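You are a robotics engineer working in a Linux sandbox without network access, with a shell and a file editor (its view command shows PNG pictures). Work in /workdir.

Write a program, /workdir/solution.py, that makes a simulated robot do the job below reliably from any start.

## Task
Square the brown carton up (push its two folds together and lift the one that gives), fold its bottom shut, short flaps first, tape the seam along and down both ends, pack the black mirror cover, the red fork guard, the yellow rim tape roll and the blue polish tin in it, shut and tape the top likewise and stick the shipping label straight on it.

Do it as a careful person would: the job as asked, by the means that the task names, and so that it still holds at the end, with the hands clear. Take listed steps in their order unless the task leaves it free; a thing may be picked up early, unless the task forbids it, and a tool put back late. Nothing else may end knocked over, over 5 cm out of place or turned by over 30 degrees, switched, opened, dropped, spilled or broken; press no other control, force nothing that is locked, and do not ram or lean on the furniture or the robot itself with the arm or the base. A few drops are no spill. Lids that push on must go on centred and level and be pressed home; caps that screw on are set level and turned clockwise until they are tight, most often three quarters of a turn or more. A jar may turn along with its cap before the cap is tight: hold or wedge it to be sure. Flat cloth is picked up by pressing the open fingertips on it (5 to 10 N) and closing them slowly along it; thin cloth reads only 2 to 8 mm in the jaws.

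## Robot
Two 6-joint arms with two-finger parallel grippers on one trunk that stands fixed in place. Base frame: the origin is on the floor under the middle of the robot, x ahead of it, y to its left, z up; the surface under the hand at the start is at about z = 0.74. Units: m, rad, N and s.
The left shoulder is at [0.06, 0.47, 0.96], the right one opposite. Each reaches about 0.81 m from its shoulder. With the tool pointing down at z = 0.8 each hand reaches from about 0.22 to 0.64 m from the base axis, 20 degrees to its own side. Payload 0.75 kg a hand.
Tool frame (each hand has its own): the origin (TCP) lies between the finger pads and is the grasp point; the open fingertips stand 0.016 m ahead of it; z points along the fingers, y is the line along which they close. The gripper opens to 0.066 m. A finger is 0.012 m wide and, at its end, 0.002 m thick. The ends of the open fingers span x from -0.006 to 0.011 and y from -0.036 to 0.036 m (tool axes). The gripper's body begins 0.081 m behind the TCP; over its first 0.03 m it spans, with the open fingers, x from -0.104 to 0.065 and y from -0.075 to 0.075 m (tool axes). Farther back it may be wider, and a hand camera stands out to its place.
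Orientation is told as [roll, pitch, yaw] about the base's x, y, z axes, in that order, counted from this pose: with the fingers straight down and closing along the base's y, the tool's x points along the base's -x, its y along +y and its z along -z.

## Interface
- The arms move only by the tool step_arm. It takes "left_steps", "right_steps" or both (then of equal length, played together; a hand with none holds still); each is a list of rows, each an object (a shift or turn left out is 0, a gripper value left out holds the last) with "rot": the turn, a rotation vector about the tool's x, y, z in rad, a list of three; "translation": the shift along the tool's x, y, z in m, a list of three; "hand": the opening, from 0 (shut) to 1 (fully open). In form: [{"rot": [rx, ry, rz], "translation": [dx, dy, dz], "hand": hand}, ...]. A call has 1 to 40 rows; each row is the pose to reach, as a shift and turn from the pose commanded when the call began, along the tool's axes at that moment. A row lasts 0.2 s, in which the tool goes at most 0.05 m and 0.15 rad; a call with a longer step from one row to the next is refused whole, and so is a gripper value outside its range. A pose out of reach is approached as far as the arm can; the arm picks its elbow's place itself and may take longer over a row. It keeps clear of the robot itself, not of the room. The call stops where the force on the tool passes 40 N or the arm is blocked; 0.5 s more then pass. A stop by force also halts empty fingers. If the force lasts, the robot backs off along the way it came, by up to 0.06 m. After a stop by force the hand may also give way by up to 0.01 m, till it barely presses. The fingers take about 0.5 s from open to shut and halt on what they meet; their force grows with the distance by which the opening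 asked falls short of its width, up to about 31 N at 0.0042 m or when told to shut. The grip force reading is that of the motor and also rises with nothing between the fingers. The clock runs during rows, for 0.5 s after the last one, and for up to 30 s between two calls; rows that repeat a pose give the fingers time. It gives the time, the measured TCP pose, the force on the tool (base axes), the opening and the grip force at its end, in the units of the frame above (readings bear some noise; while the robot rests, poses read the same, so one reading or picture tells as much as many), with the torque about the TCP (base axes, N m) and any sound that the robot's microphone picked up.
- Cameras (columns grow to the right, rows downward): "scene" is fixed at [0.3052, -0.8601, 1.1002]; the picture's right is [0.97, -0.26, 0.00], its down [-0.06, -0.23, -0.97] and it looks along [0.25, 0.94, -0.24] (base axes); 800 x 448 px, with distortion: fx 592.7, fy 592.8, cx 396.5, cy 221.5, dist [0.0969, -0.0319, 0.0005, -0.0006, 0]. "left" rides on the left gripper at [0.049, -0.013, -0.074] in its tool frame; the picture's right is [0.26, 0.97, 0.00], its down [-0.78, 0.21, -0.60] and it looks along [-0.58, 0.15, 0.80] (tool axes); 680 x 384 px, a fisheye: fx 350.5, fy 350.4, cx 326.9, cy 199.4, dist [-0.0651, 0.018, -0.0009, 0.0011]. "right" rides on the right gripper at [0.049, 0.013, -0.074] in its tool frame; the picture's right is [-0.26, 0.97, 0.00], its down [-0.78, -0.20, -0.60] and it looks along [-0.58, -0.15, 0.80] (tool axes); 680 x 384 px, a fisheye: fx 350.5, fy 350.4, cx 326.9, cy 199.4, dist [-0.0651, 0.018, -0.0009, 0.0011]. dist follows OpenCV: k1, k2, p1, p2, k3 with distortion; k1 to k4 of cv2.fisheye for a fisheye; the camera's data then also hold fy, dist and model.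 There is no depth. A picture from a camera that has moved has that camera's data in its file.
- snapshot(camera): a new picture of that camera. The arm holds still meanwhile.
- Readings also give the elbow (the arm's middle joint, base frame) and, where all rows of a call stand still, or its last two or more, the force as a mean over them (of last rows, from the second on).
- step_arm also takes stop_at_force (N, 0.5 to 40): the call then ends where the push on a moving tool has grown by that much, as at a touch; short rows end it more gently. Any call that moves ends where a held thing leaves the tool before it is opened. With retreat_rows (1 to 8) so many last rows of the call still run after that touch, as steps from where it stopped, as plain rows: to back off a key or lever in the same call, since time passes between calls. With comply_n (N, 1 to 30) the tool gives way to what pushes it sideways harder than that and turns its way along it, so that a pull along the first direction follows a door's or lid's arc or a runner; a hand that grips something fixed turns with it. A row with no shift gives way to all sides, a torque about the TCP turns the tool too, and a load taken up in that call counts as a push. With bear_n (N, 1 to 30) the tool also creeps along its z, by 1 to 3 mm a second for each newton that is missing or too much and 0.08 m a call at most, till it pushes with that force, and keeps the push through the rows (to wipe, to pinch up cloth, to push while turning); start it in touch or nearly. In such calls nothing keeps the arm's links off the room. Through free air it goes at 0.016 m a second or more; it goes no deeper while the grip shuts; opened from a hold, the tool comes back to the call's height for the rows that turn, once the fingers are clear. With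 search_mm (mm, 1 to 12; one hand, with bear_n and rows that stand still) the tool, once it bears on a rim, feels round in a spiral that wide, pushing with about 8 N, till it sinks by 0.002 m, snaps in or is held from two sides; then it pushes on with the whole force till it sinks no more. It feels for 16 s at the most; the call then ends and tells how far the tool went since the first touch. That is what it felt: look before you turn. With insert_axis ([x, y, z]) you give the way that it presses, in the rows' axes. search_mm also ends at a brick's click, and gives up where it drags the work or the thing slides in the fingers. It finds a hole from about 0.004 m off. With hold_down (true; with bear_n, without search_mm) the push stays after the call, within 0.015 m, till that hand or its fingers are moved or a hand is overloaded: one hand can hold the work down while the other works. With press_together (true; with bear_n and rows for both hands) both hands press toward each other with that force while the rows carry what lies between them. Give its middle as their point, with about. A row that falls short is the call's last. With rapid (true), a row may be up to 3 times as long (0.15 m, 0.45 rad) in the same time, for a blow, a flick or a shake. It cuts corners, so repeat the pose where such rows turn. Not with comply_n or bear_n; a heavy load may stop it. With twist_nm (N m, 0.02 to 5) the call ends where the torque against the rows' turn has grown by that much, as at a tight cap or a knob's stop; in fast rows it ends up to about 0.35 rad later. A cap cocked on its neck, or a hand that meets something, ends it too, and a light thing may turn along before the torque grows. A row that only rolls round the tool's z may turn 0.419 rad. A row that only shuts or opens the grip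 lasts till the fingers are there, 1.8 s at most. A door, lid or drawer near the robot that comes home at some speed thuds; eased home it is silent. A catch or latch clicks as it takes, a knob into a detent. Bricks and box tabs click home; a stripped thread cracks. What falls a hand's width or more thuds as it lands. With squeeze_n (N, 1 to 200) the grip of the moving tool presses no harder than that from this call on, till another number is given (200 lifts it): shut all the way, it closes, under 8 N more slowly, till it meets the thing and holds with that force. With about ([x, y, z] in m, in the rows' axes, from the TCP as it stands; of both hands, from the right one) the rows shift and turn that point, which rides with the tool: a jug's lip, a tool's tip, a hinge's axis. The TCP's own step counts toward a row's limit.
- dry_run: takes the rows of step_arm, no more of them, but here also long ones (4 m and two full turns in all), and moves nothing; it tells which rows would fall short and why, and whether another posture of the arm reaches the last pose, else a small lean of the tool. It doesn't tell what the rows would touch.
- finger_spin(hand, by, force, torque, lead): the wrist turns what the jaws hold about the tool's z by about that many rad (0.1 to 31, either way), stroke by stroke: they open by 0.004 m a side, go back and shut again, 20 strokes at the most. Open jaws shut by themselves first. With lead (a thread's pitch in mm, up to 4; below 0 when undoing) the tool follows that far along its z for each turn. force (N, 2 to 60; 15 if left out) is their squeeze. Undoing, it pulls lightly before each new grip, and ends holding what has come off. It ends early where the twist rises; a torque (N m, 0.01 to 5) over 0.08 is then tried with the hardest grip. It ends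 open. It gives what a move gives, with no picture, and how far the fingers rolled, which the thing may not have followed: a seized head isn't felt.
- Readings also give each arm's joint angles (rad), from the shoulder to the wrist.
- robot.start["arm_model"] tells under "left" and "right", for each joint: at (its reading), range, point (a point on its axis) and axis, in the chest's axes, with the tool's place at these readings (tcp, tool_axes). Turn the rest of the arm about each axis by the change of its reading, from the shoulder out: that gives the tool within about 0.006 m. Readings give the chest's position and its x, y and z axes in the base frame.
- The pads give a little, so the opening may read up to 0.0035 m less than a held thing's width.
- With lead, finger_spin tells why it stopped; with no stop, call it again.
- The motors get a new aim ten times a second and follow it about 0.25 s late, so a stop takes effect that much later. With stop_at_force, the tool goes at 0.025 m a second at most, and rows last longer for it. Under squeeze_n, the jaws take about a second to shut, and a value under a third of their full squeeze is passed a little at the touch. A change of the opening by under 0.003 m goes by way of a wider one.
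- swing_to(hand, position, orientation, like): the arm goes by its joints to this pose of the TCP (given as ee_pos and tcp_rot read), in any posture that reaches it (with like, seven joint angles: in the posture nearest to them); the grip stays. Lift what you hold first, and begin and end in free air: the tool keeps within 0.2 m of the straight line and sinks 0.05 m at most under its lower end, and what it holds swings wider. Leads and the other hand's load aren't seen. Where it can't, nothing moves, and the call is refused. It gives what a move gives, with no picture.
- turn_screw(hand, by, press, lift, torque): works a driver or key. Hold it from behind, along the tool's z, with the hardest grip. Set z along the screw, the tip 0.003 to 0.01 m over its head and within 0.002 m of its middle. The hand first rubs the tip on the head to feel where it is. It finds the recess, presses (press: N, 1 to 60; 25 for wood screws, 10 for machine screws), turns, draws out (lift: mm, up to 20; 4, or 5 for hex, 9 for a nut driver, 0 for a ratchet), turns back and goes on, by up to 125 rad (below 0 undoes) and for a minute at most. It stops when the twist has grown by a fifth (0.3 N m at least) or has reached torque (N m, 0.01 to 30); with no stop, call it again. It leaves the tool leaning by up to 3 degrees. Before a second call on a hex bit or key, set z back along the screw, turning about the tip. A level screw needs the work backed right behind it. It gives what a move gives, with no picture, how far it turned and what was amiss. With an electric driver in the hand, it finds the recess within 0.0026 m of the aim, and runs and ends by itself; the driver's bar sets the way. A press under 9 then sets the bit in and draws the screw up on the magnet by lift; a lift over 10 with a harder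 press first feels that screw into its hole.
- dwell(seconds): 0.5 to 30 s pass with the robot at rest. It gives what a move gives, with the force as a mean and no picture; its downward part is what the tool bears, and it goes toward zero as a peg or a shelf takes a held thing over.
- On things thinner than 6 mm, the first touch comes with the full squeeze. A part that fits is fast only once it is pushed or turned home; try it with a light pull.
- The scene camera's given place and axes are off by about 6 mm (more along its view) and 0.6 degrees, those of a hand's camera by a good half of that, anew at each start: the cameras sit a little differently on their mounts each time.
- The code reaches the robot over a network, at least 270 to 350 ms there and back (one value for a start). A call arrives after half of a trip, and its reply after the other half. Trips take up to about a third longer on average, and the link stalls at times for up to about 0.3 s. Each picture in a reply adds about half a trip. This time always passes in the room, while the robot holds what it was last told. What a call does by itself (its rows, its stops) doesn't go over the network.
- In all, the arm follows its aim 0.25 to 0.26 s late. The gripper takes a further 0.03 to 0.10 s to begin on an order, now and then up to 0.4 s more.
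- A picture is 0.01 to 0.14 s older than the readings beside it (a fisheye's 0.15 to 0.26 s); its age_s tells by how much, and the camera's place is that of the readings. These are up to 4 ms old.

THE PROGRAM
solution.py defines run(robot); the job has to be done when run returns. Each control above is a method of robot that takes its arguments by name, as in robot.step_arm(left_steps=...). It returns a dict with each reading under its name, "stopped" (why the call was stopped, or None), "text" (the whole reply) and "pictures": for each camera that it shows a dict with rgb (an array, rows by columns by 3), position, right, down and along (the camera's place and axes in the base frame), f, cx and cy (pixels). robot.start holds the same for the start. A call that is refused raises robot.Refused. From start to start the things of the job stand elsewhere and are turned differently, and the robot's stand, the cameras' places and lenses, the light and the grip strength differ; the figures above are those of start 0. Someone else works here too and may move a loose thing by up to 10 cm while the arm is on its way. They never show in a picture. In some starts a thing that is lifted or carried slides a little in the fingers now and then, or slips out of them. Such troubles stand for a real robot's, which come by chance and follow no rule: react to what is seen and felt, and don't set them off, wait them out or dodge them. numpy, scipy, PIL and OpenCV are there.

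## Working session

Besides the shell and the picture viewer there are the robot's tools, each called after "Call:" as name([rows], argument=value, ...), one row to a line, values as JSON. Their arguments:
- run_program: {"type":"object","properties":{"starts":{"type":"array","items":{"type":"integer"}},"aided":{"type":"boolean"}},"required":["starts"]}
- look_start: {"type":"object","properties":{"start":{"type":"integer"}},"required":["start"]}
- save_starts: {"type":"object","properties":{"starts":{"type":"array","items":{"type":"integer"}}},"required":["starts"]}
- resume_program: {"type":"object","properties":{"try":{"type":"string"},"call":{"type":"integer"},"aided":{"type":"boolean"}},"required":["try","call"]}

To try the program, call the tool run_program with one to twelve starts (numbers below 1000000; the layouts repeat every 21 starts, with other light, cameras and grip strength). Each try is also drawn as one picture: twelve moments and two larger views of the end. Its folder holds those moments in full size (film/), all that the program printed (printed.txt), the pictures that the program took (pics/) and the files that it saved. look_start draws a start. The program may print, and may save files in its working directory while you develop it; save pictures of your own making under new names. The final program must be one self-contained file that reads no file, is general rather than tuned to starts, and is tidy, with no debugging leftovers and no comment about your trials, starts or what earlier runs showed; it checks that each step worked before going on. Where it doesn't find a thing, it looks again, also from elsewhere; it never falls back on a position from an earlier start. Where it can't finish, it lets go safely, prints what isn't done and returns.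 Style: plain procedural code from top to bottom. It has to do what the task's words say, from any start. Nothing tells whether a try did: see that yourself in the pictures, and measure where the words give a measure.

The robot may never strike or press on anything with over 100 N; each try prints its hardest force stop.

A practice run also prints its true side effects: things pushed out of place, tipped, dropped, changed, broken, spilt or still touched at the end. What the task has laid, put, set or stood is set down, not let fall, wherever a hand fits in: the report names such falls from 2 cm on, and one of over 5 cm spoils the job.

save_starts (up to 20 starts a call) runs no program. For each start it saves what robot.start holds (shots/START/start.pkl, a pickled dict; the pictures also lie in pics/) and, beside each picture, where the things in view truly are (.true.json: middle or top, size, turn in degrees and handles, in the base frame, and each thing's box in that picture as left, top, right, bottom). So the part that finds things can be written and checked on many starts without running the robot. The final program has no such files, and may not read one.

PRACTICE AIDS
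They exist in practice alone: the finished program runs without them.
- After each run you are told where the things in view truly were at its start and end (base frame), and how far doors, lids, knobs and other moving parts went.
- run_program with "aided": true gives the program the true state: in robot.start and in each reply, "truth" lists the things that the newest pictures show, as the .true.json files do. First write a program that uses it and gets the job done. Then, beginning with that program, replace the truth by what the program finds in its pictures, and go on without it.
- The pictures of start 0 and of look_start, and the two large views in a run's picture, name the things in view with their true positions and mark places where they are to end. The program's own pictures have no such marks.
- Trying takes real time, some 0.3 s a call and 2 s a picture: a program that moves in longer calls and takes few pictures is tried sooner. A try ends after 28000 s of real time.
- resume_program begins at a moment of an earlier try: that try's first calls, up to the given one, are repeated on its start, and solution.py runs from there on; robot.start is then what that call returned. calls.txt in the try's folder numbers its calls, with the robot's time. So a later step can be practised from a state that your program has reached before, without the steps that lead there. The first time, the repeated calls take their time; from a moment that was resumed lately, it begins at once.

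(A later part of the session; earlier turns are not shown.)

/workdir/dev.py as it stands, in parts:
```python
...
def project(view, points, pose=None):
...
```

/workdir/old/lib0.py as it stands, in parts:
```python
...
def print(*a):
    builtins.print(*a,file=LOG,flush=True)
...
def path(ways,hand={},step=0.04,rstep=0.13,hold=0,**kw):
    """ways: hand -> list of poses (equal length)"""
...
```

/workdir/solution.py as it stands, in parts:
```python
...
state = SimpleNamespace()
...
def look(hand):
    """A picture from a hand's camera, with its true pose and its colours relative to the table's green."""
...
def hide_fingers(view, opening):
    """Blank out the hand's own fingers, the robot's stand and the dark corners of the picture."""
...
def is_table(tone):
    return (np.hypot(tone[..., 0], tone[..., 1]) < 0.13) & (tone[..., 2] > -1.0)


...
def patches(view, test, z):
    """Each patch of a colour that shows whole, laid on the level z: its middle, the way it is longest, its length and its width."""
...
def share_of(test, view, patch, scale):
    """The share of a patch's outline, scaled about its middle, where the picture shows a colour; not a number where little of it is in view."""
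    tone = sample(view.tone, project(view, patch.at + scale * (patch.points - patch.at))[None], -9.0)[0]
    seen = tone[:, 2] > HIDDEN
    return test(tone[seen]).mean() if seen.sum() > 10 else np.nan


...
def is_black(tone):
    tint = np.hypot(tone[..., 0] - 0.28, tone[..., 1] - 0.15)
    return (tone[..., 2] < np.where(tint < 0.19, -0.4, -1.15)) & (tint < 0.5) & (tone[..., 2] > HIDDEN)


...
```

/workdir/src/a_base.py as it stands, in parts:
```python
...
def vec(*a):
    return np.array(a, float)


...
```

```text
truly, at the end (base frame, m): brown carton middle [0.387, 0.05, 0.792], turned -23.0 degrees; black mirror cover middle [0.243, 0.353, 0.755], turned 131.0 degrees; brown carton inside top [0.357, -0.02, 0.748], turned -23.0 degrees; red fork guard middle [0.588, 0.49, 0.753], turned 174.0 degrees; yellow rim tape roll middle [0.381, 0.337, 0.75], turned -26.0 degrees; blue polish tin middle [0.569, 0.293, 0.754], turned -117.0 degrees; shipping label middle [0.537, -0.187, 0.815], turned -92.0 degrees; red tape gun middle [0.39, -0.315, 0.769], turned 4.0 degrees; red tail lamp middle [0.391, -0.604, 0.76], turned -90.0 degrees; red tail lens middle [0.233, -0.615, 0.752], turned -90.0 degrees; brown carton back top flap middle [0.323, -0.114, 0.874], turned to -36.6 degrees (shut 90.0, open 0.0); red lamp lead middle [0.324, -0.658, 0.761]; lead board middle [0.417, -0.642, 0.749], turned -90.0 degrees; brown carton front top flap middle [0.396, 0.072, 0.873], turned to -37.5 degrees (shut 90.0, open 0.0); green lamp lead middle [0.454, -0.658, 0.761]; green indicator lamp middle [0.521, -0.604, 0.76], turned -90.0 degrees
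truly, parts that move: brown carton back bottom flap turns from 90 (shut) to 0 (open) degrees: 0 at the start, -66.6 to 90.3 on the way, 90 at the end; brown carton front bottom flap turns from 90 (shut) to 0 (open) degrees: 0 at the start, -68.2 to 90.3 on the way, 90.2 at the end; brown carton left bottom flap turns from 90 (shut) to 0 (open) degrees: 0 at the start, 0 to 147.3 on the way, 89.9 at the end; brown carton back wall turns from 90 (shut) to 0 (open) degrees: 178 at the start, 46.1 to 178 on the way, 92.3 at the end; brown carton left wall turns from 90 (shut) to 0 (open) degrees: 2 at the start, 2 to 134 on the way, 87.7 at the end; brown carton back top flap turns from 90 (shut) to 0 (open) degrees: 0 at the start, -67.7 to 0.9 on the way, -36.6 at the end; brown carton left top flap turns from 90 (shut) to 0 (open) degrees: 0 at the start, 0 to 0 on the way, 0 at the end; brown carton front top flap turns from 90 (shut) to 0 (open) degrees: 0 at the start, -68.9 to 1.9 on the way, -37.5 at the end
Stopped: the mirror cover was not found. Not done: packing, folding the top, taping the top, labelling.

start 312: the program ran to its end; ended at 1045 s after 425 calls; force stops 0; side effects: none; picture: runs/083_start312/film.png
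truly, at the start (base frame, m): brown carton middle [0.399, 0.101, 0.742], turned -116.0 degrees; black mirror cover middle [0.441, 0.306, 0.755], turned -25.0 degrees; brown carton inside top [0.359, 0.12, 0.818], turned -116.0 degrees; red fork guard middle [0.445, 0.477, 0.753], turned 87.0 degrees; yellow rim tape roll middle [0.654, 0.16, 0.75], turned -158.0 degrees; blue polish tin middle [0.608, 0.375, 0.754], turned 42.0 degrees; shipping label middle [0.677, -0.231, 0.815], turned -101.0 degrees; brown carton back bottom flap middle [0.254, 0.005, 0.751], turned to 0.0 degrees (shut 90.0, open 0.0); brown carton back wall middle [0.334, -0.034, 0.751], turned to 178.0 degrees (shut 90.0, open 0.0); brown carton right bottom flap middle [0.244, -0.024, 0.744], turned to -0.0 degrees (shut 90.0, open 0.0); brown carton right wall middle [0.32, -0.062, 0.744], turned to 2.0 degrees (shut 90.0, open 0.0); brown carton back top flap middle [0.414, -0.073, 0.751], turned to 0.0 degrees (shut 90.0, open 0.0); brown carton right top flap middle [0.397, -0.099, 0.744], turned to -0.0 degrees (shut 90.0, open 0.0); brown carton front bottom flap middle [0.319, 0.139, 0.742], turned to 0.0 degrees (shut 90.0, open 0.0); brown carton left bottom flap middle [0.336, 0.165, 0.748], turned to 0.0 degrees (shut 90.0, open 0.0); brown carton left wall middle [0.412, 0.128, 0.748], turned to 2.0 degrees (shut 90.0, open 0.0)
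truly, at the end (base frame, m): brown carton middle [0.387, 0.037, 0.792], turned -24.0 degrees; shipping label middle [0.342, -0.062, 0.845], turned -114.0 degrees; red tape gun middle [0.414, -0.296, 0.769], turned 1.0 degrees; red tail lens middle [0.283, -0.665, 0.752], turned -90.0 degrees; brown carton back wall middle [0.329, -0.105, 0.792], turned to 91.6 degrees (shut 90.0, open 0.0); red lamp lead middle [0.374, -0.708, 0.761]; brown carton back top flap middle [0.344, -0.07, 0.843], turned to 90.3 degrees (shut 90.0, open 0.0); lead board middle [0.467, -0.692, 0.749], turned -90.0 degrees; brown carton right top flap middle [0.42, -0.062, 0.839], turned to 90.0 degrees (shut 90.0, open 0.0); orange indicator lens middle [0.283, -0.765, 0.754], turned -90.0 degrees
truly, parts that move: brown carton back bottom flap turns from 90 (shut) to 0 (open) degrees: 0 at the start, -67.7 to 90.3 on the way, 90 at the end; brown carton back wall turns from 90 (shut) to 0 (open) degrees: 178 at the start, 46.2 to 178 on the way, 91.6 at the end; brown carton right bottom flap turns from 90 (shut) to 0 (open) degrees: -0 at the start, -0 to 141.6 on the way, 89.7 at the end; brown carton right wall turns from 90 (shut) to 0 (open) degrees: 2 at the start, 2 to 133.8 on the way, 88.4 at the end; brown carton back top flap turns from 90 (shut) to 0 (open) degrees: 0 at the start, -67.5 to 90.3 on the way, 90.3 at the end; brown carton right top flap turns from 90 (shut) to 0 (open) degrees: -0 at the start, -0 to 148.4 on the way, 90 at the end; brown carton front bottom flap turns from 90 (shut) to 0 (open) degrees: 0 at the start, -67.7 to 90.3 on the way, 90 at the end; brown carton left bottom flap turns from 90 (shut) to 0 (open) degrees: 0 at the start, 0 to 147.4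 on the way, 89.7 at the end

start 313: the program ran to its end; ended at 1014 s after 423 calls; force stops 0; side effects: none; picture: runs/083_start313/film.png
truly, at the start (base frame, m): brown carton middle [0.451, 0.124, 0.742], turned -84.0 degrees; black mirror cover middle [0.316, 0.342, 0.755], turned 67.0 degrees; brown carton inside top [0.407, 0.119, 0.818], turned -84.0 degrees; red fork guard middle [0.595, 0.296, 0.753], turned -69.0 degrees; yellow rim tape roll middle [0.542, 0.499, 0.75], turned 106.0 degrees; blue polish tin middle [0.452, 0.396, 0.754], turned -129.0 degrees; shipping label middle [0.672, -0.184, 0.815], turned -108.0 degrees; brown carton back bottom flap middle [0.378, -0.034, 0.751], turned to 0.0 degrees (shut 90.0, open 0.0); brown carton right bottom flap middle [0.386, -0.064, 0.744], turned to -0.0 degrees (shut 90.0, open 0.0); brown carton front bottom flap middle [0.363, 0.115, 0.742], turned to 0.0 degrees (shut 90.0, open 0.0); brown carton back wall middle [0.467, -0.025, 0.751], turned to 178.0 degrees (shut 90.0, open 0.0); brown carton left bottom flap middle [0.363, 0.145, 0.748], turned to 0.0 degrees (shut 90.0, open 0.0); red tape gun middle [0.426, -0.22, 0.769], turned 10.0 degrees; brown carton left wall middle [0.448, 0.154, 0.748], turned to 2.0 degrees (shut 90.0, open 0.0); brown carton back top flap middle [0.555, -0.016, 0.751], turned to 0.0 degrees (shut 90.0, open 0.0); brown carton right top flap middle [0.554, -0.046, 0.744], turned to -0.0 degrees (shut 90.0, open 0.0)
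truly, at the end (base frame, m): brown carton middle [0.396, 0.047, 0.792], turned -27.0 degrees; shipping label middle [0.345, -0.049, 0.845], turned -118.0 degrees; red tail lens middle [0.283, -0.615, 0.752], turned -90.0 degrees; red tail lamp middle [0.441, -0.604, 0.76], turned -90.0 degrees; red lamp lead middle [0.374, -0.658, 0.761]; red tape gun middle [0.422, -0.222, 0.769], turned 10.0 degrees; lead board middle [0.467, -0.642, 0.749], turned -90.0 degrees; orange indicator lens middle [0.283, -0.715, 0.754], turned -90.0 degrees; brown carton back wall middle [0.328, -0.092, 0.792], turned to 91.3 degrees (shut 90.0, open 0.0); brown carton back top flap middle [0.346, -0.058, 0.843], turned to 90.2 degrees (shut 90.0, open 0.0); green lamp lead middle [0.504, -0.658, 0.761]; red plug middle [0.441, -0.709, 0.764], turned -90.0 degrees; green indicator lamp middle [0.571, -0.604, 0.76], turned -90.0 degrees; brown carton right top flap middle [0.423, -0.055, 0.839], turned to 90.0 degrees (shut 90.0, open 0.0)
truly, parts that move: brown carton back bottom flap turns from 90 (shut) to 0 (open) degrees: 0 at the start, -68.4 to 90.3 on the way, 90 at the end; brown carton right bottom flap turns from 90 (shut) to 0 (open) degrees: -0 at the start, -0 to 141 on the way, 89.7 at the end; brown carton front bottom flap turns from 90 (shut) to 0 (open) degrees: 0 at the start, -69.2 to 90.3 on the way, 90 at the end; brown carton back wall turns from 90 (shut) to 0 (open) degrees: 178 at the start, 45.1 to 178 on the way, 91.3 at the end; brown carton left bottom flap turns from 90 (shut) to 0 (open) degrees: 0 at the start, 0 to 146.1 on the way, 89.7 at the end; brown carton left wall turns from 90 (shut) to 0 (open) degrees: 2 at the start, 2 to 134.9 on the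 way, 88.7 at the end; brown carton back top flap turns from 90 (shut) to 0 (open) degrees: 0 at the start, -68.7 to 90.3 on the way, 90.2 at the end; brown carton right top flap turns from 90 (shut) to 0 (open) degrees: -0 at the start, -0 to 147.3 on the way, 90 at the end
```

```bash
cd /workdir && ls runs/083_start311/pics | tail -40 && tail -75 runs/083_start311/calls.txt | cut -c1-220; grep -n -i "stop" runs/083_start302/calls.txt | cut -c1-300 | head
```

```text
283_left.json
283_left.png
286_left.json
286_left.png
295_left.json
295_left.png
298_left.json
298_left.png
301_left.json
301_left.png
304_left.json
304_left.png
307_left.json
307_left.png
310_left.json
310_left.png
314_left.json
314_left.png
317_left.json
317_left.png
320_left.json
320_left.png
323_left.json
323_left.png
326_left.json
326_left.png
329_left.json
329_left.png
332_left.json
332_left.png
335_left.json
335_left.png
338_left.json
338_left.png
342_left.json
342_left.png
345_left.json
345_left.png
348_left.json
348_left.png
235 541.5 s step_arm
236 543.4 s swing_to
237 545.0 s step_arm
238 545.4 s snapshot
239 545.8 s snapshot
240 548.0 s swing_to
241 549.7 s swing_to
242 551.2 s step_arm
243 551.5 s snapshot
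244 553.8 s swing_to
245 555.9 s step_arm
246 556.1 s snapshot
247 558.9 s step_arm
248 560.6 s step_arm
249 563.3 s step_arm
250 565.5 s step_arm
251 567.0 s step_arm
252 570.2 s swing_to
253 571.6 s step_arm
254 571.9 s snapshot
255 575.2 s swing_to
256 576.6 s step_arm
257 576.9 s snapshot
258 578.4 s swing_to
259 579.9 s step_arm
260 580.2 s snapshot
261 581.9 s swing_to
262 583.4 s step_arm
263 583.7 s snapshot
264 585.4 s swing_to
265 586.9 s step_arm
266 587.2 s snapshot
267 588.8 s swing_to
268 590.2 s step_arm
269 590.5 s snapshot
270 592.4 s swing_to
271 593.8 s step_arm
272 594.1 s snapshot
273 596.0 s swing_to
274 597.4 s step_arm
275 597.7 s snapshot
276 600.4 s swing_to
277 601.9 s step_arm
278 602.1 s snapshot
279 603.7 s swing_to
280 605.1 s step_arm
281 605.4 s snapshot
282 607.2 s swing_to
283 608.6 s step_arm
284 608.9 s snapshot
285 610.8 s swing_to
286 612.2 s step_arm
287 612.5 s snapshot
288 614.4 s swing_to
289 615.8 s step_arm
290 616.1 s snapshot
291 618.9 s swing_to
292 620.3 s step_arm
293 620.6 s snapshot
294 622.6 s swing_to
295 624.0 s step_arm
296 624.4 s snapshot
297 626.6 s swing_to
298 628.0 s step_arm
299 628.4 s snapshot
300 630.1 s swing_to
301 631.5 s step_arm
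302 631.8 s snapshot
303 634.0 s swing_to
304 635.4 s step_arm
305 635.7 s snapshot
306 636.9 s step_arm
307 638.0 s step_arm
308 639.0 s swing_to
309 641.2 s swing_to
```

View /workdir/runs/083_start311/film.png

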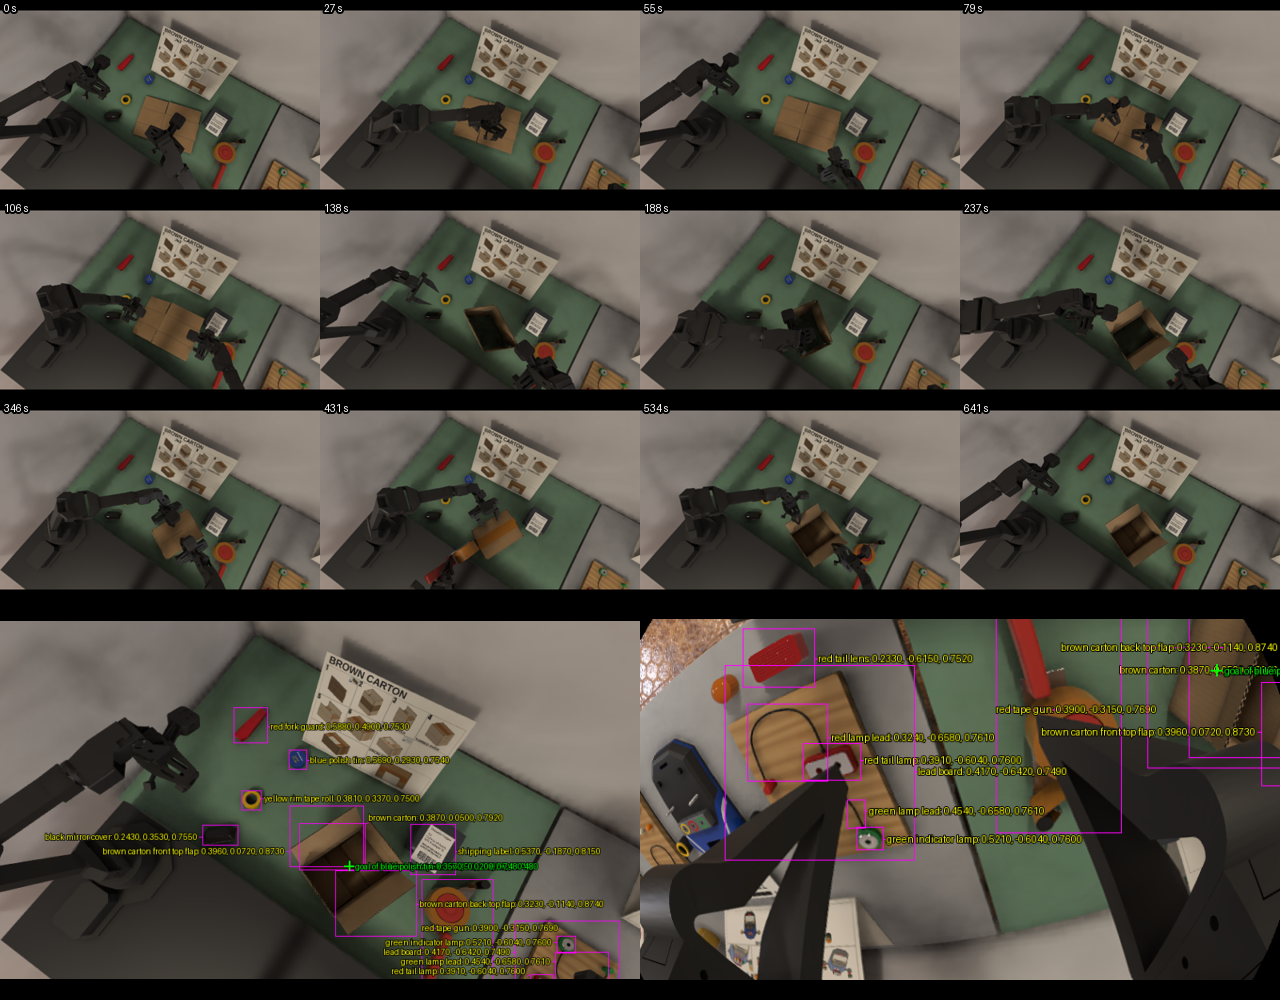

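```bash
cd /workdir && ls runs/083_start311/pics | grep png | tail -26 | tr '\n' ' ' && python3 - <<'E'
import cv2,glob,numpy as np
fs=sorted(glob.glob('runs/083_start311/pics/*_left.png'))[-19:]
fs=fs[:12]
ims=[]
for f in fs:
    im=cv2.imread(f); cv2.putText(im,f.split('/')[-1],(5,20),0,0.7,(0,255,255),2); ims.append(cv2.resize(im,(600,339)))
cv2.imwrite('tmp/m.png',np.vstack([np.hstack(ims[i:i+3]) for i in range(0,12,3)]))
E
```

```text
239_left.png 242_right.png 259_left.png 260_right.png 278_left.png 279_right.png 283_left.png 286_left.png 295_left.png 298_left.png 301_left.png 304_left.png 307_left.png 310_left.png 314_left.png 317_left.png 320_left.png 323_left.png 326_left.png 329_left.png 332_left.png 335_left.png 338_left.png 342_left.png 345_left.png 348_left.png 
```

View /workdir/tmp/m.png

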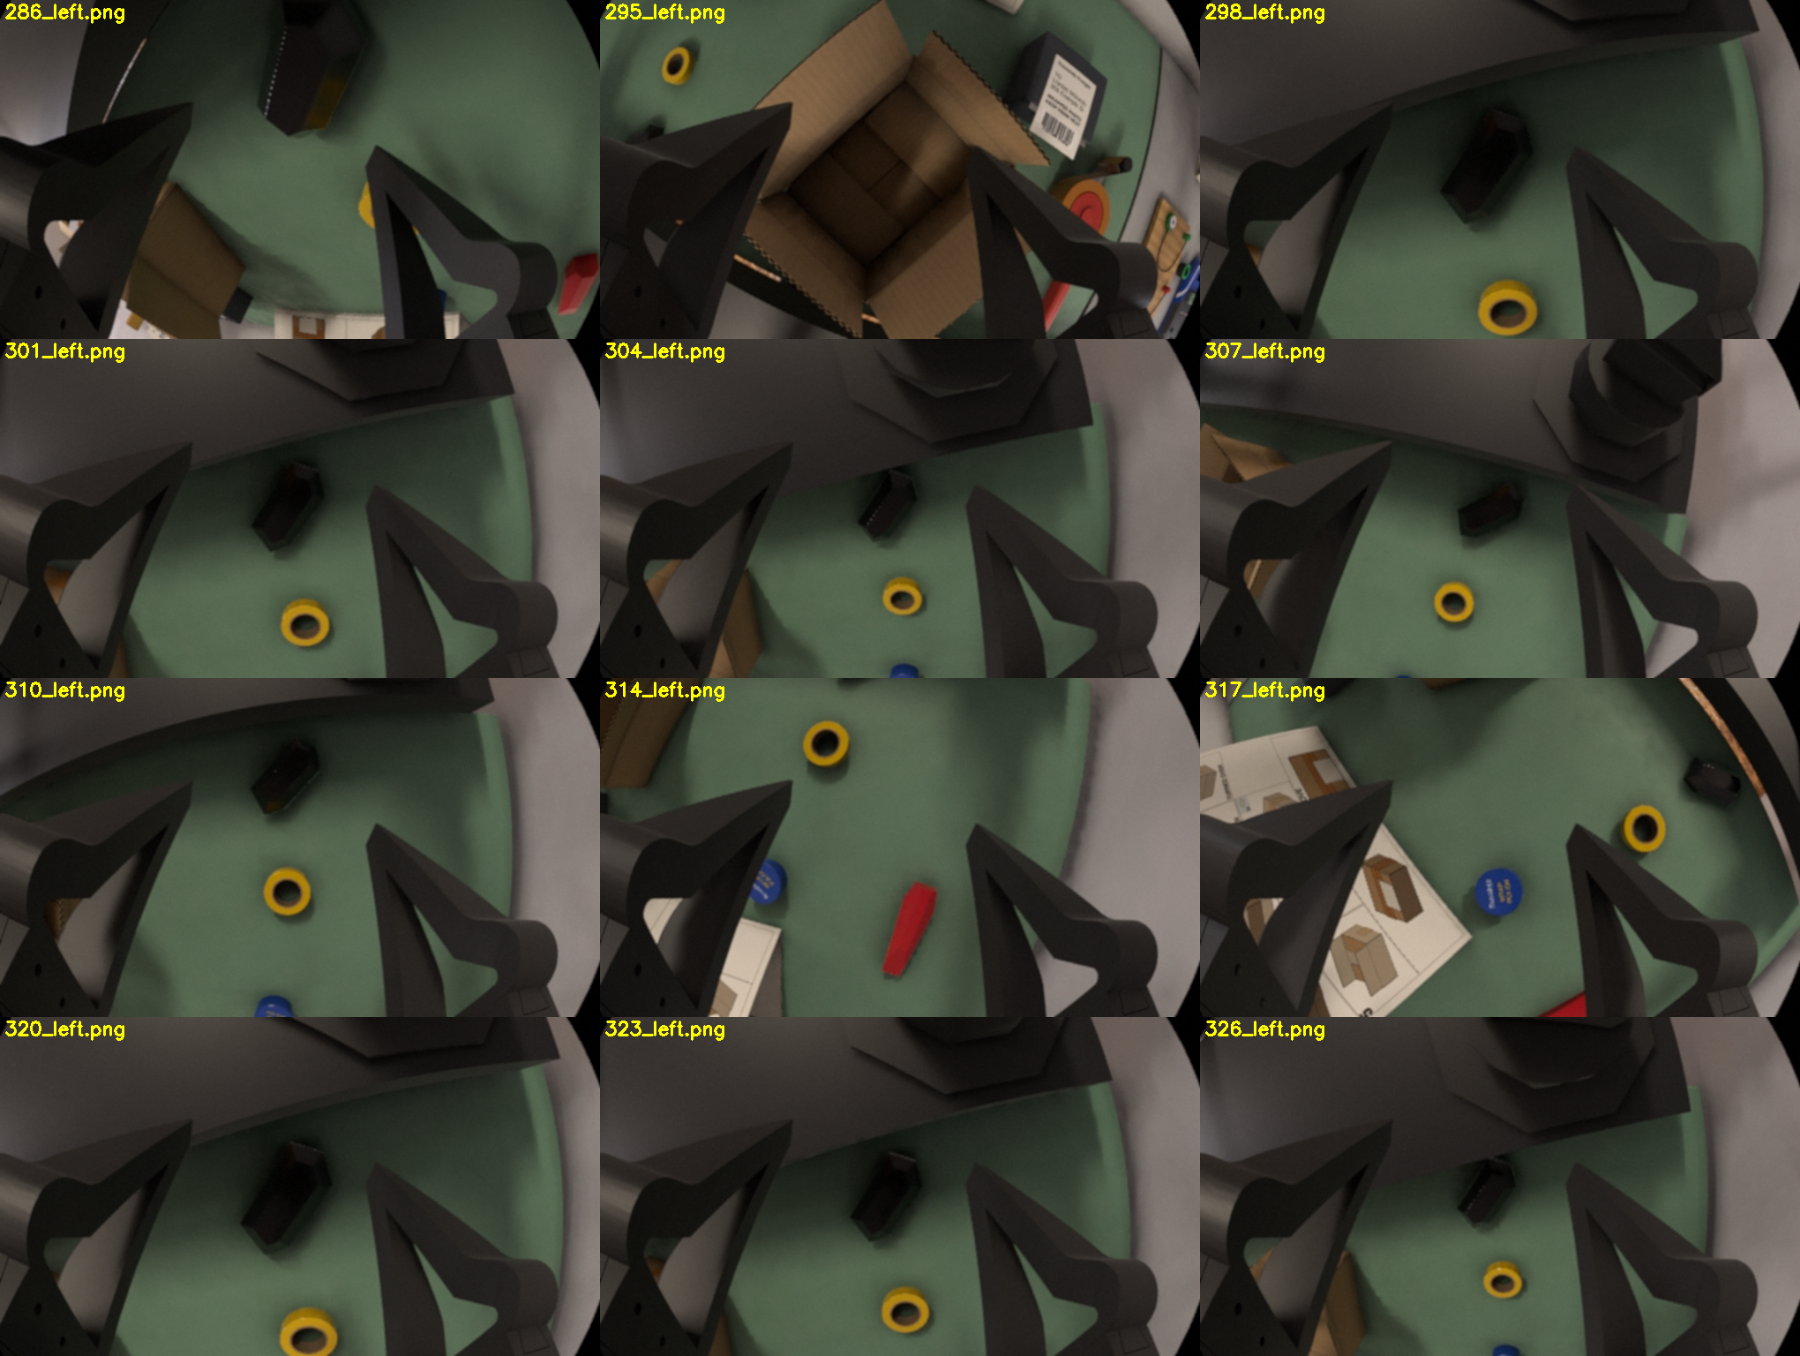

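```bash
cd /workdir && cat runs/083_start311/pics/298_left.json | head -c 900; echo; ls runs/083_start311/pics | head -8; cat > tmp/off.py <<'E'
import sys,json,glob,cv2,numpy as np
sys.path.insert(0,'/workdir')
import solution as S
from types import SimpleNamespace
class Rb:
    def snapshot(self,camera):
        d=json.load(open(self.f.replace('.png','.json')))
        d={k:(np.array(v) if isinstance(v,list) else v) for k,v in d.items()}
        d['rgb']=cv2.imread(self.f)[...,::-1].copy()
        return {'pictures':{camera:d}}
def load(run,hand='left'):
    S.state.robot=Rb(); S.state.white={}
    S.state.arm={h:SimpleNamespace(offset=np.zeros(6),mount=np.zeros(6),lost=False) for h in S.SIDE}
    S.read_joints=lambda hand:None
    out={}
    for f in sorted(glob.glob(f'runs/{run}/pics/*_{hand}.png')):
        n=int(f.split('/')[-1].split('_')[0])
        if n==0: continue
        S.state.robot.f=f
        out[n]=S.hide_fingers(S.look(hand),S.OPENING)
    return out
E
cat > tmp/t30.py <<'E'
from off import *
V=load('083_start311')
ims=[]
for n in (283,298,301,304,307,310,317,320,323):
    v=V[n]
    print(n,[(p.at[:2].round(3).tolist(),round(p.length,3),round(p.width,3),round(S.share_of(S.is_table,v,p,1.5),2)) for p in S.patches(v,S.is_black,0.755)])
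    im=np.clip(v.rgb*2,0,255).astype(np.uint8)[...,::-1].copy()
    m=S.is_black(v.tone); im[m]=(im[m]*0.5+np.array([0,0,120])).astype(np.uint8)
    m=S.is_table(v.tone); im[m]=(im[m]*0.7+np.array([70,0,0])).astype(np.uint8)
    im[v.tone[...,2]<-4]=(60,60,60)
    cv2.putText(im,str(n),(5,20),0,0.7,(0,255,255),2); ims.append(cv2.resize(im,(600,339)))
cv2.imwrite('tmp/m.png',np.vstack([np.hstack(ims[i:i+3]) for i in range(0,9,3)]))
E
PYTHONPATH=tmp python3 tmp/t30.py
```

```text
{"position": [0.2137, 0.3744, 1.0006], "right": [0.2844, 0.9557, -0.0753], "down": [0.9484, -0.269, 0.1678], "along": [0.1402, -0.1191, -0.983], "f": 350.5, "cx": 326.9, "cy": 199.4, "fy": 350.4, "dist": [-0.0651, 0.018, -0.0009, 0.0011], "model": "fisheye", "age_s": 0.208}
000_left.json
000_left.png
000_right.json
000_right.png
000_scene.json
000_scene.png
005_left.json
005_left.pngTraceback (most recent call last):
  File "/workdir/tmp/t30.py", line 1, in <module>
    from off import *
  File "/workdir/tmp/off.py", line 1, in <module>
    import sys,json,glob,cv2,numpy as np
ModuleNotFoundError: No module named 'cv2'
```

View /workdir/tmp/m.png

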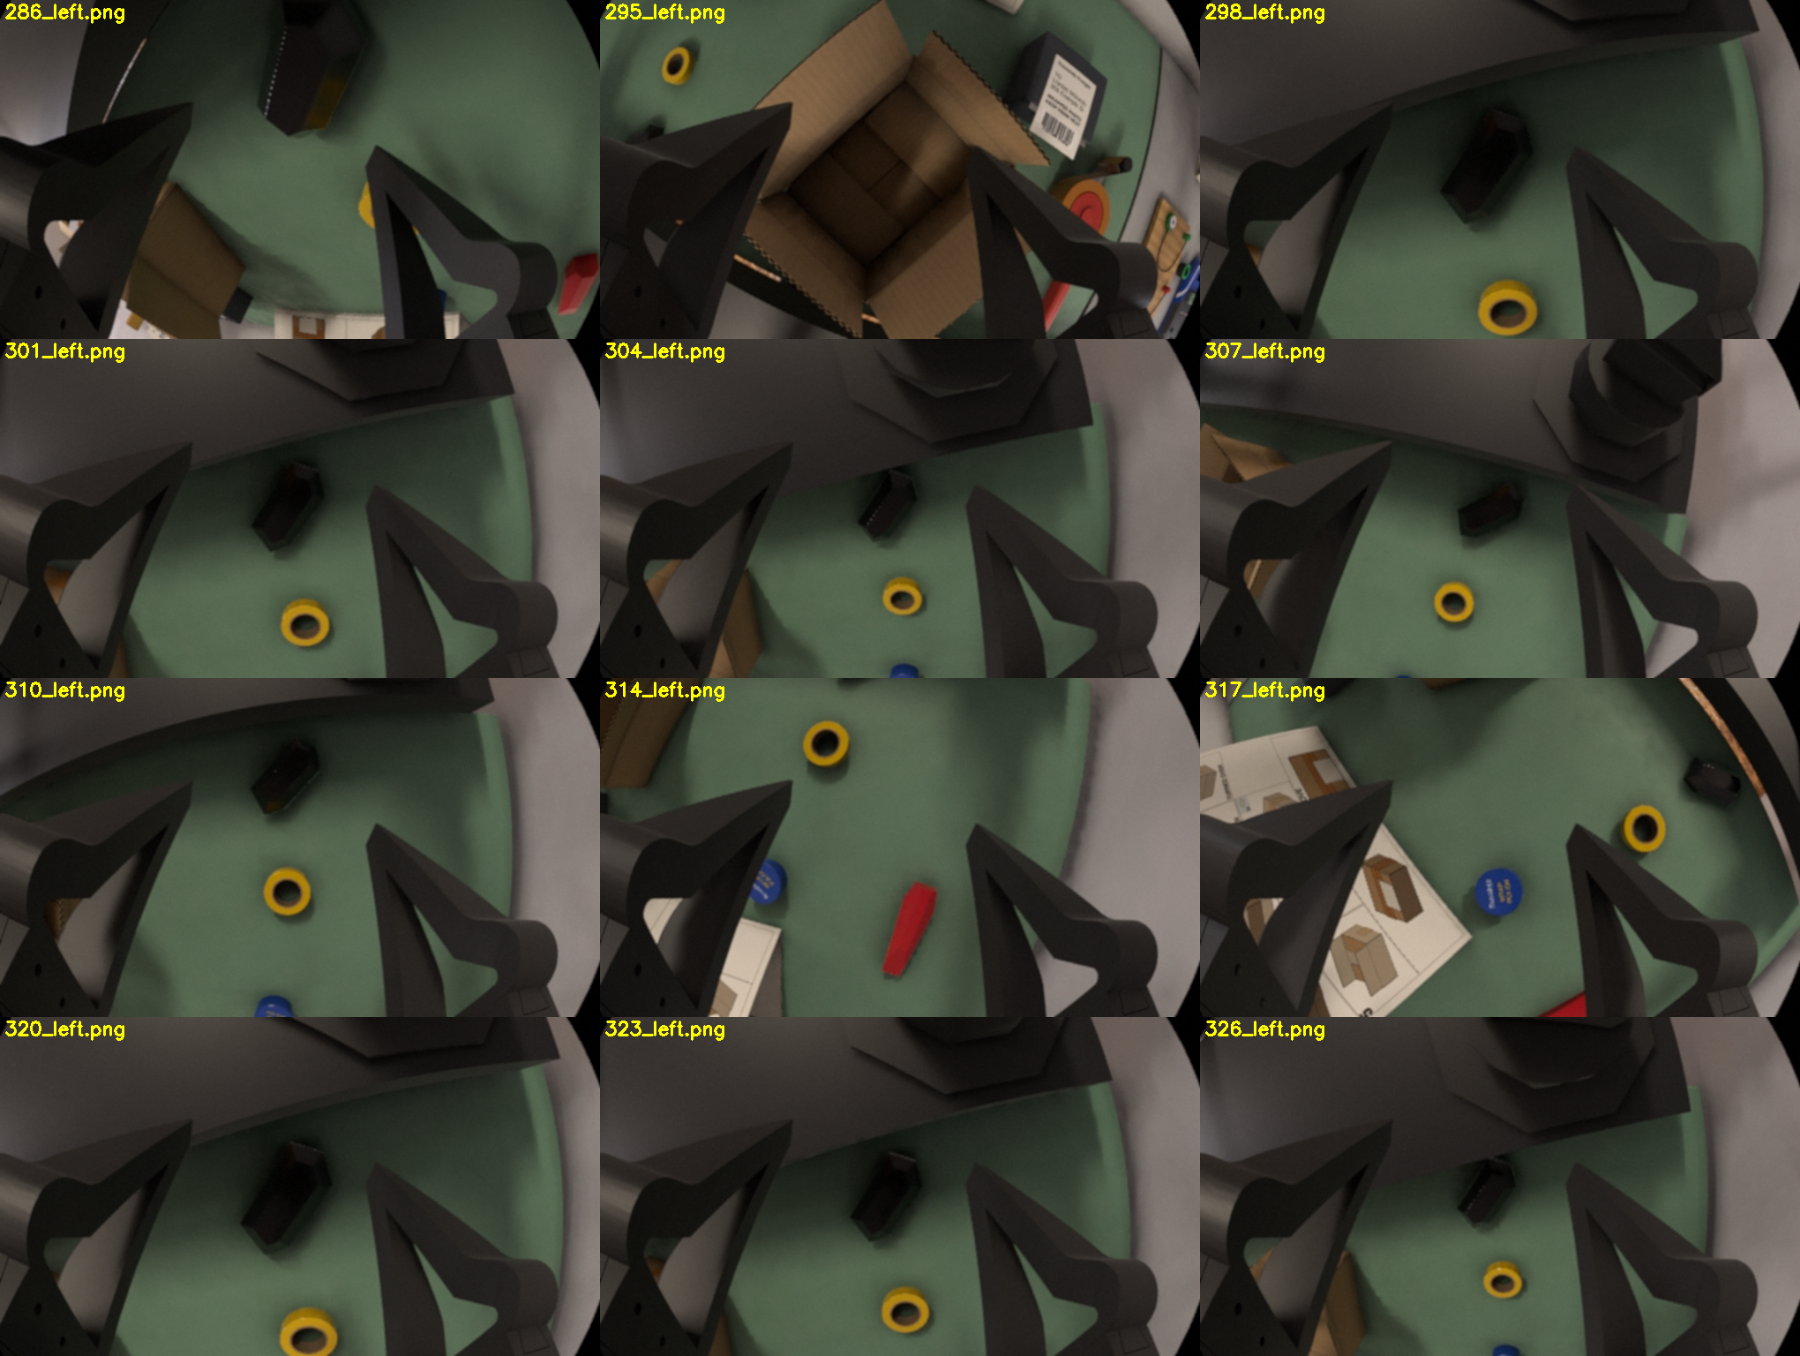

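```bash
cd /workdir && python3 tmp/t30.py
```

```text
283 [([0.372, 0.323], 0.026, 0.012, np.float64(0.0)), ([0.251, 0.338], 0.094, 0.059, np.float64(0.88)), ([0.225, 0.643], 0.02, 0.007, np.float64(0.0))]
298 [([0.373, 0.321], 0.025, 0.01, np.float64(0.0)), ([0.295, 0.644], 0.19, 0.011, np.float64(0.13))]
301 [([0.373, 0.318], 0.025, 0.01, np.float64(0.0)), ([0.297, 0.647], 0.048, 0.006, np.float64(0.0)), ([0.215, 0.65], 0.032, 0.009, np.float64(0.0))]
304 [([0.325, 0.652], 0.159, 0.014, np.float64(0.14))]
307 [([0.38, 0.316], 0.025, 0.011, np.float64(0.05))]
310 [([0.377, 0.321], 0.028, 0.016, np.float64(0.1)), ([0.291, 0.651], 0.156, 0.01, np.float64(0.0))]
317 [([0.395, 0.334], 0.026, 0.021, np.float64(0.1)), ([0.264, 0.352], 0.109, 0.073, np.float64(0.68))]
320 []
323 [([0.373, 0.319], 0.023, 0.01, np.float64(0.0)), ([0.355, 0.646], 0.109, 0.009, np.float64(0.02)), ([0.247, 0.652], 0.095, 0.014, np.float64(0.08))]
```

View /workdir/tmp/m.png

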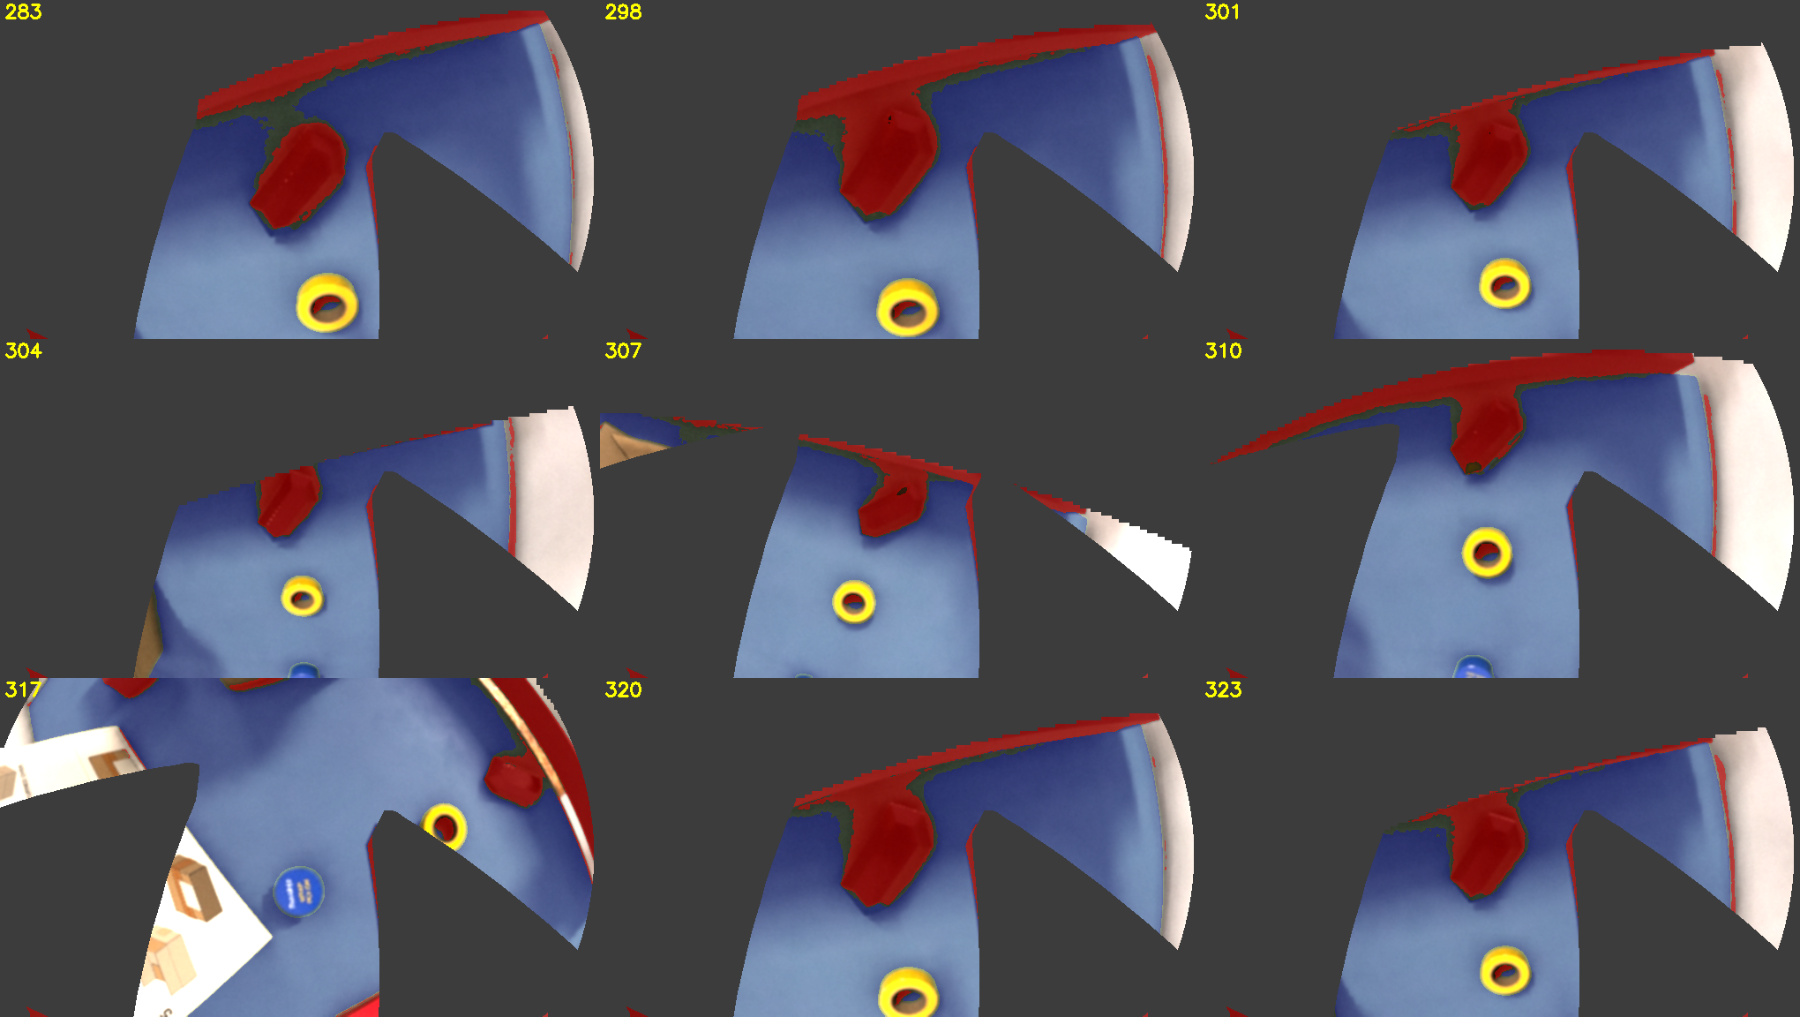

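```bash
cd /workdir && cat > tmp/t31.py <<'E'
from off import *
V=load('083_start311')
rows=[]
for n in (298,301,307,310):
    v=V[n]
    c=S.project(v,S.vec(0.24,0.345,0.755))[0].astype(int)
    t=v.tone[max(0,c[1]-100):max(0,c[1]-100)+200,c[0]-100:c[0]+100]
    ch=[np.clip((t[...,0]+0.1)/0.6,0,1),np.clip((t[...,1]+0.1)/0.4,0,1),np.clip((t[...,2]+2.5)/2.5,0,1)]
    rows.append(np.hstack([cv2.applyColorMap(cv2.resize((x*255).astype(np.uint8),(400,400)),cv2.COLORMAP_JET) for x in ch]))
    if n==298:
        for y in range(30,180,6): print(y,v.tone[max(0,c[1]-100)+y,c[0]+5].round(2),v.rgb[max(0,c[1]-100)+y,c[0]+5].round(0))
cv2.imwrite('tmp/m.png',cv2.resize(np.vstack(rows),None,fx=0.8,fy=0.8))
E
python3 tmp/t31.py
```

```text
30 [-0.   -0.   -1.46] [16. 20. 15.]
36 [ 0.11 -0.02 -1.79] [12. 12.  9.]
42 [ 0.56 -0.15 -1.95] [18. 11.  6.]
48 [ 0.7  -0.15 -2.26] [14.  6.  3.]
54 [ 0.65 -0.15 -2.24] [13.  7.  3.]
60 [ 0.68 -0.12 -2.28] [14.  6.  3.]
66 [ 0.57 -0.04 -2.25] [12.  7.  4.]
72 [ 0.42  0.09 -2.58] [6. 4. 3.]
78 [ 0.35  0.21 -2.63] [5. 3. 3.]
84 [ 0.27  0.16 -2.57] [5. 4. 3.]
90 [ 0.31  0.19 -2.7 ] [4. 3. 3.]
96 [ 0.25  0.19 -2.51] [5. 4. 4.]
102 [ 0.31  0.17 -2.65] [4. 3. 2.]
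108 [ 0.2   0.18 -2.53] [4. 4. 4.]
114 [ 0.26  0.11 -2.42] [6. 5. 4.]
120 [ 0.29  0.11 -2.29] [8. 6. 5.]
126 [ 0.26  0.12 -2.  ] [11.  9.  8.]
132 [ 0.12  0.03 -1.65] [14. 15. 12.]
138 [ 0.01 -0.04 -1.35] [19. 23. 16.]
144 [-0.04 -0.06 -1.34] [17. 22. 16.]
150 [-0.02 -0.05 -1.36] [18. 22. 16.]
156 [ 0.02 -0.02 -1.1 ] [25. 29. 22.]
162 [ 0.01 -0.   -0.78] [35. 42. 32.]
168 [ 0.01 -0.01 -0.53] [46. 55. 42.]
174 [ 0.01 -0.   -0.32] [58. 69. 53.]
```

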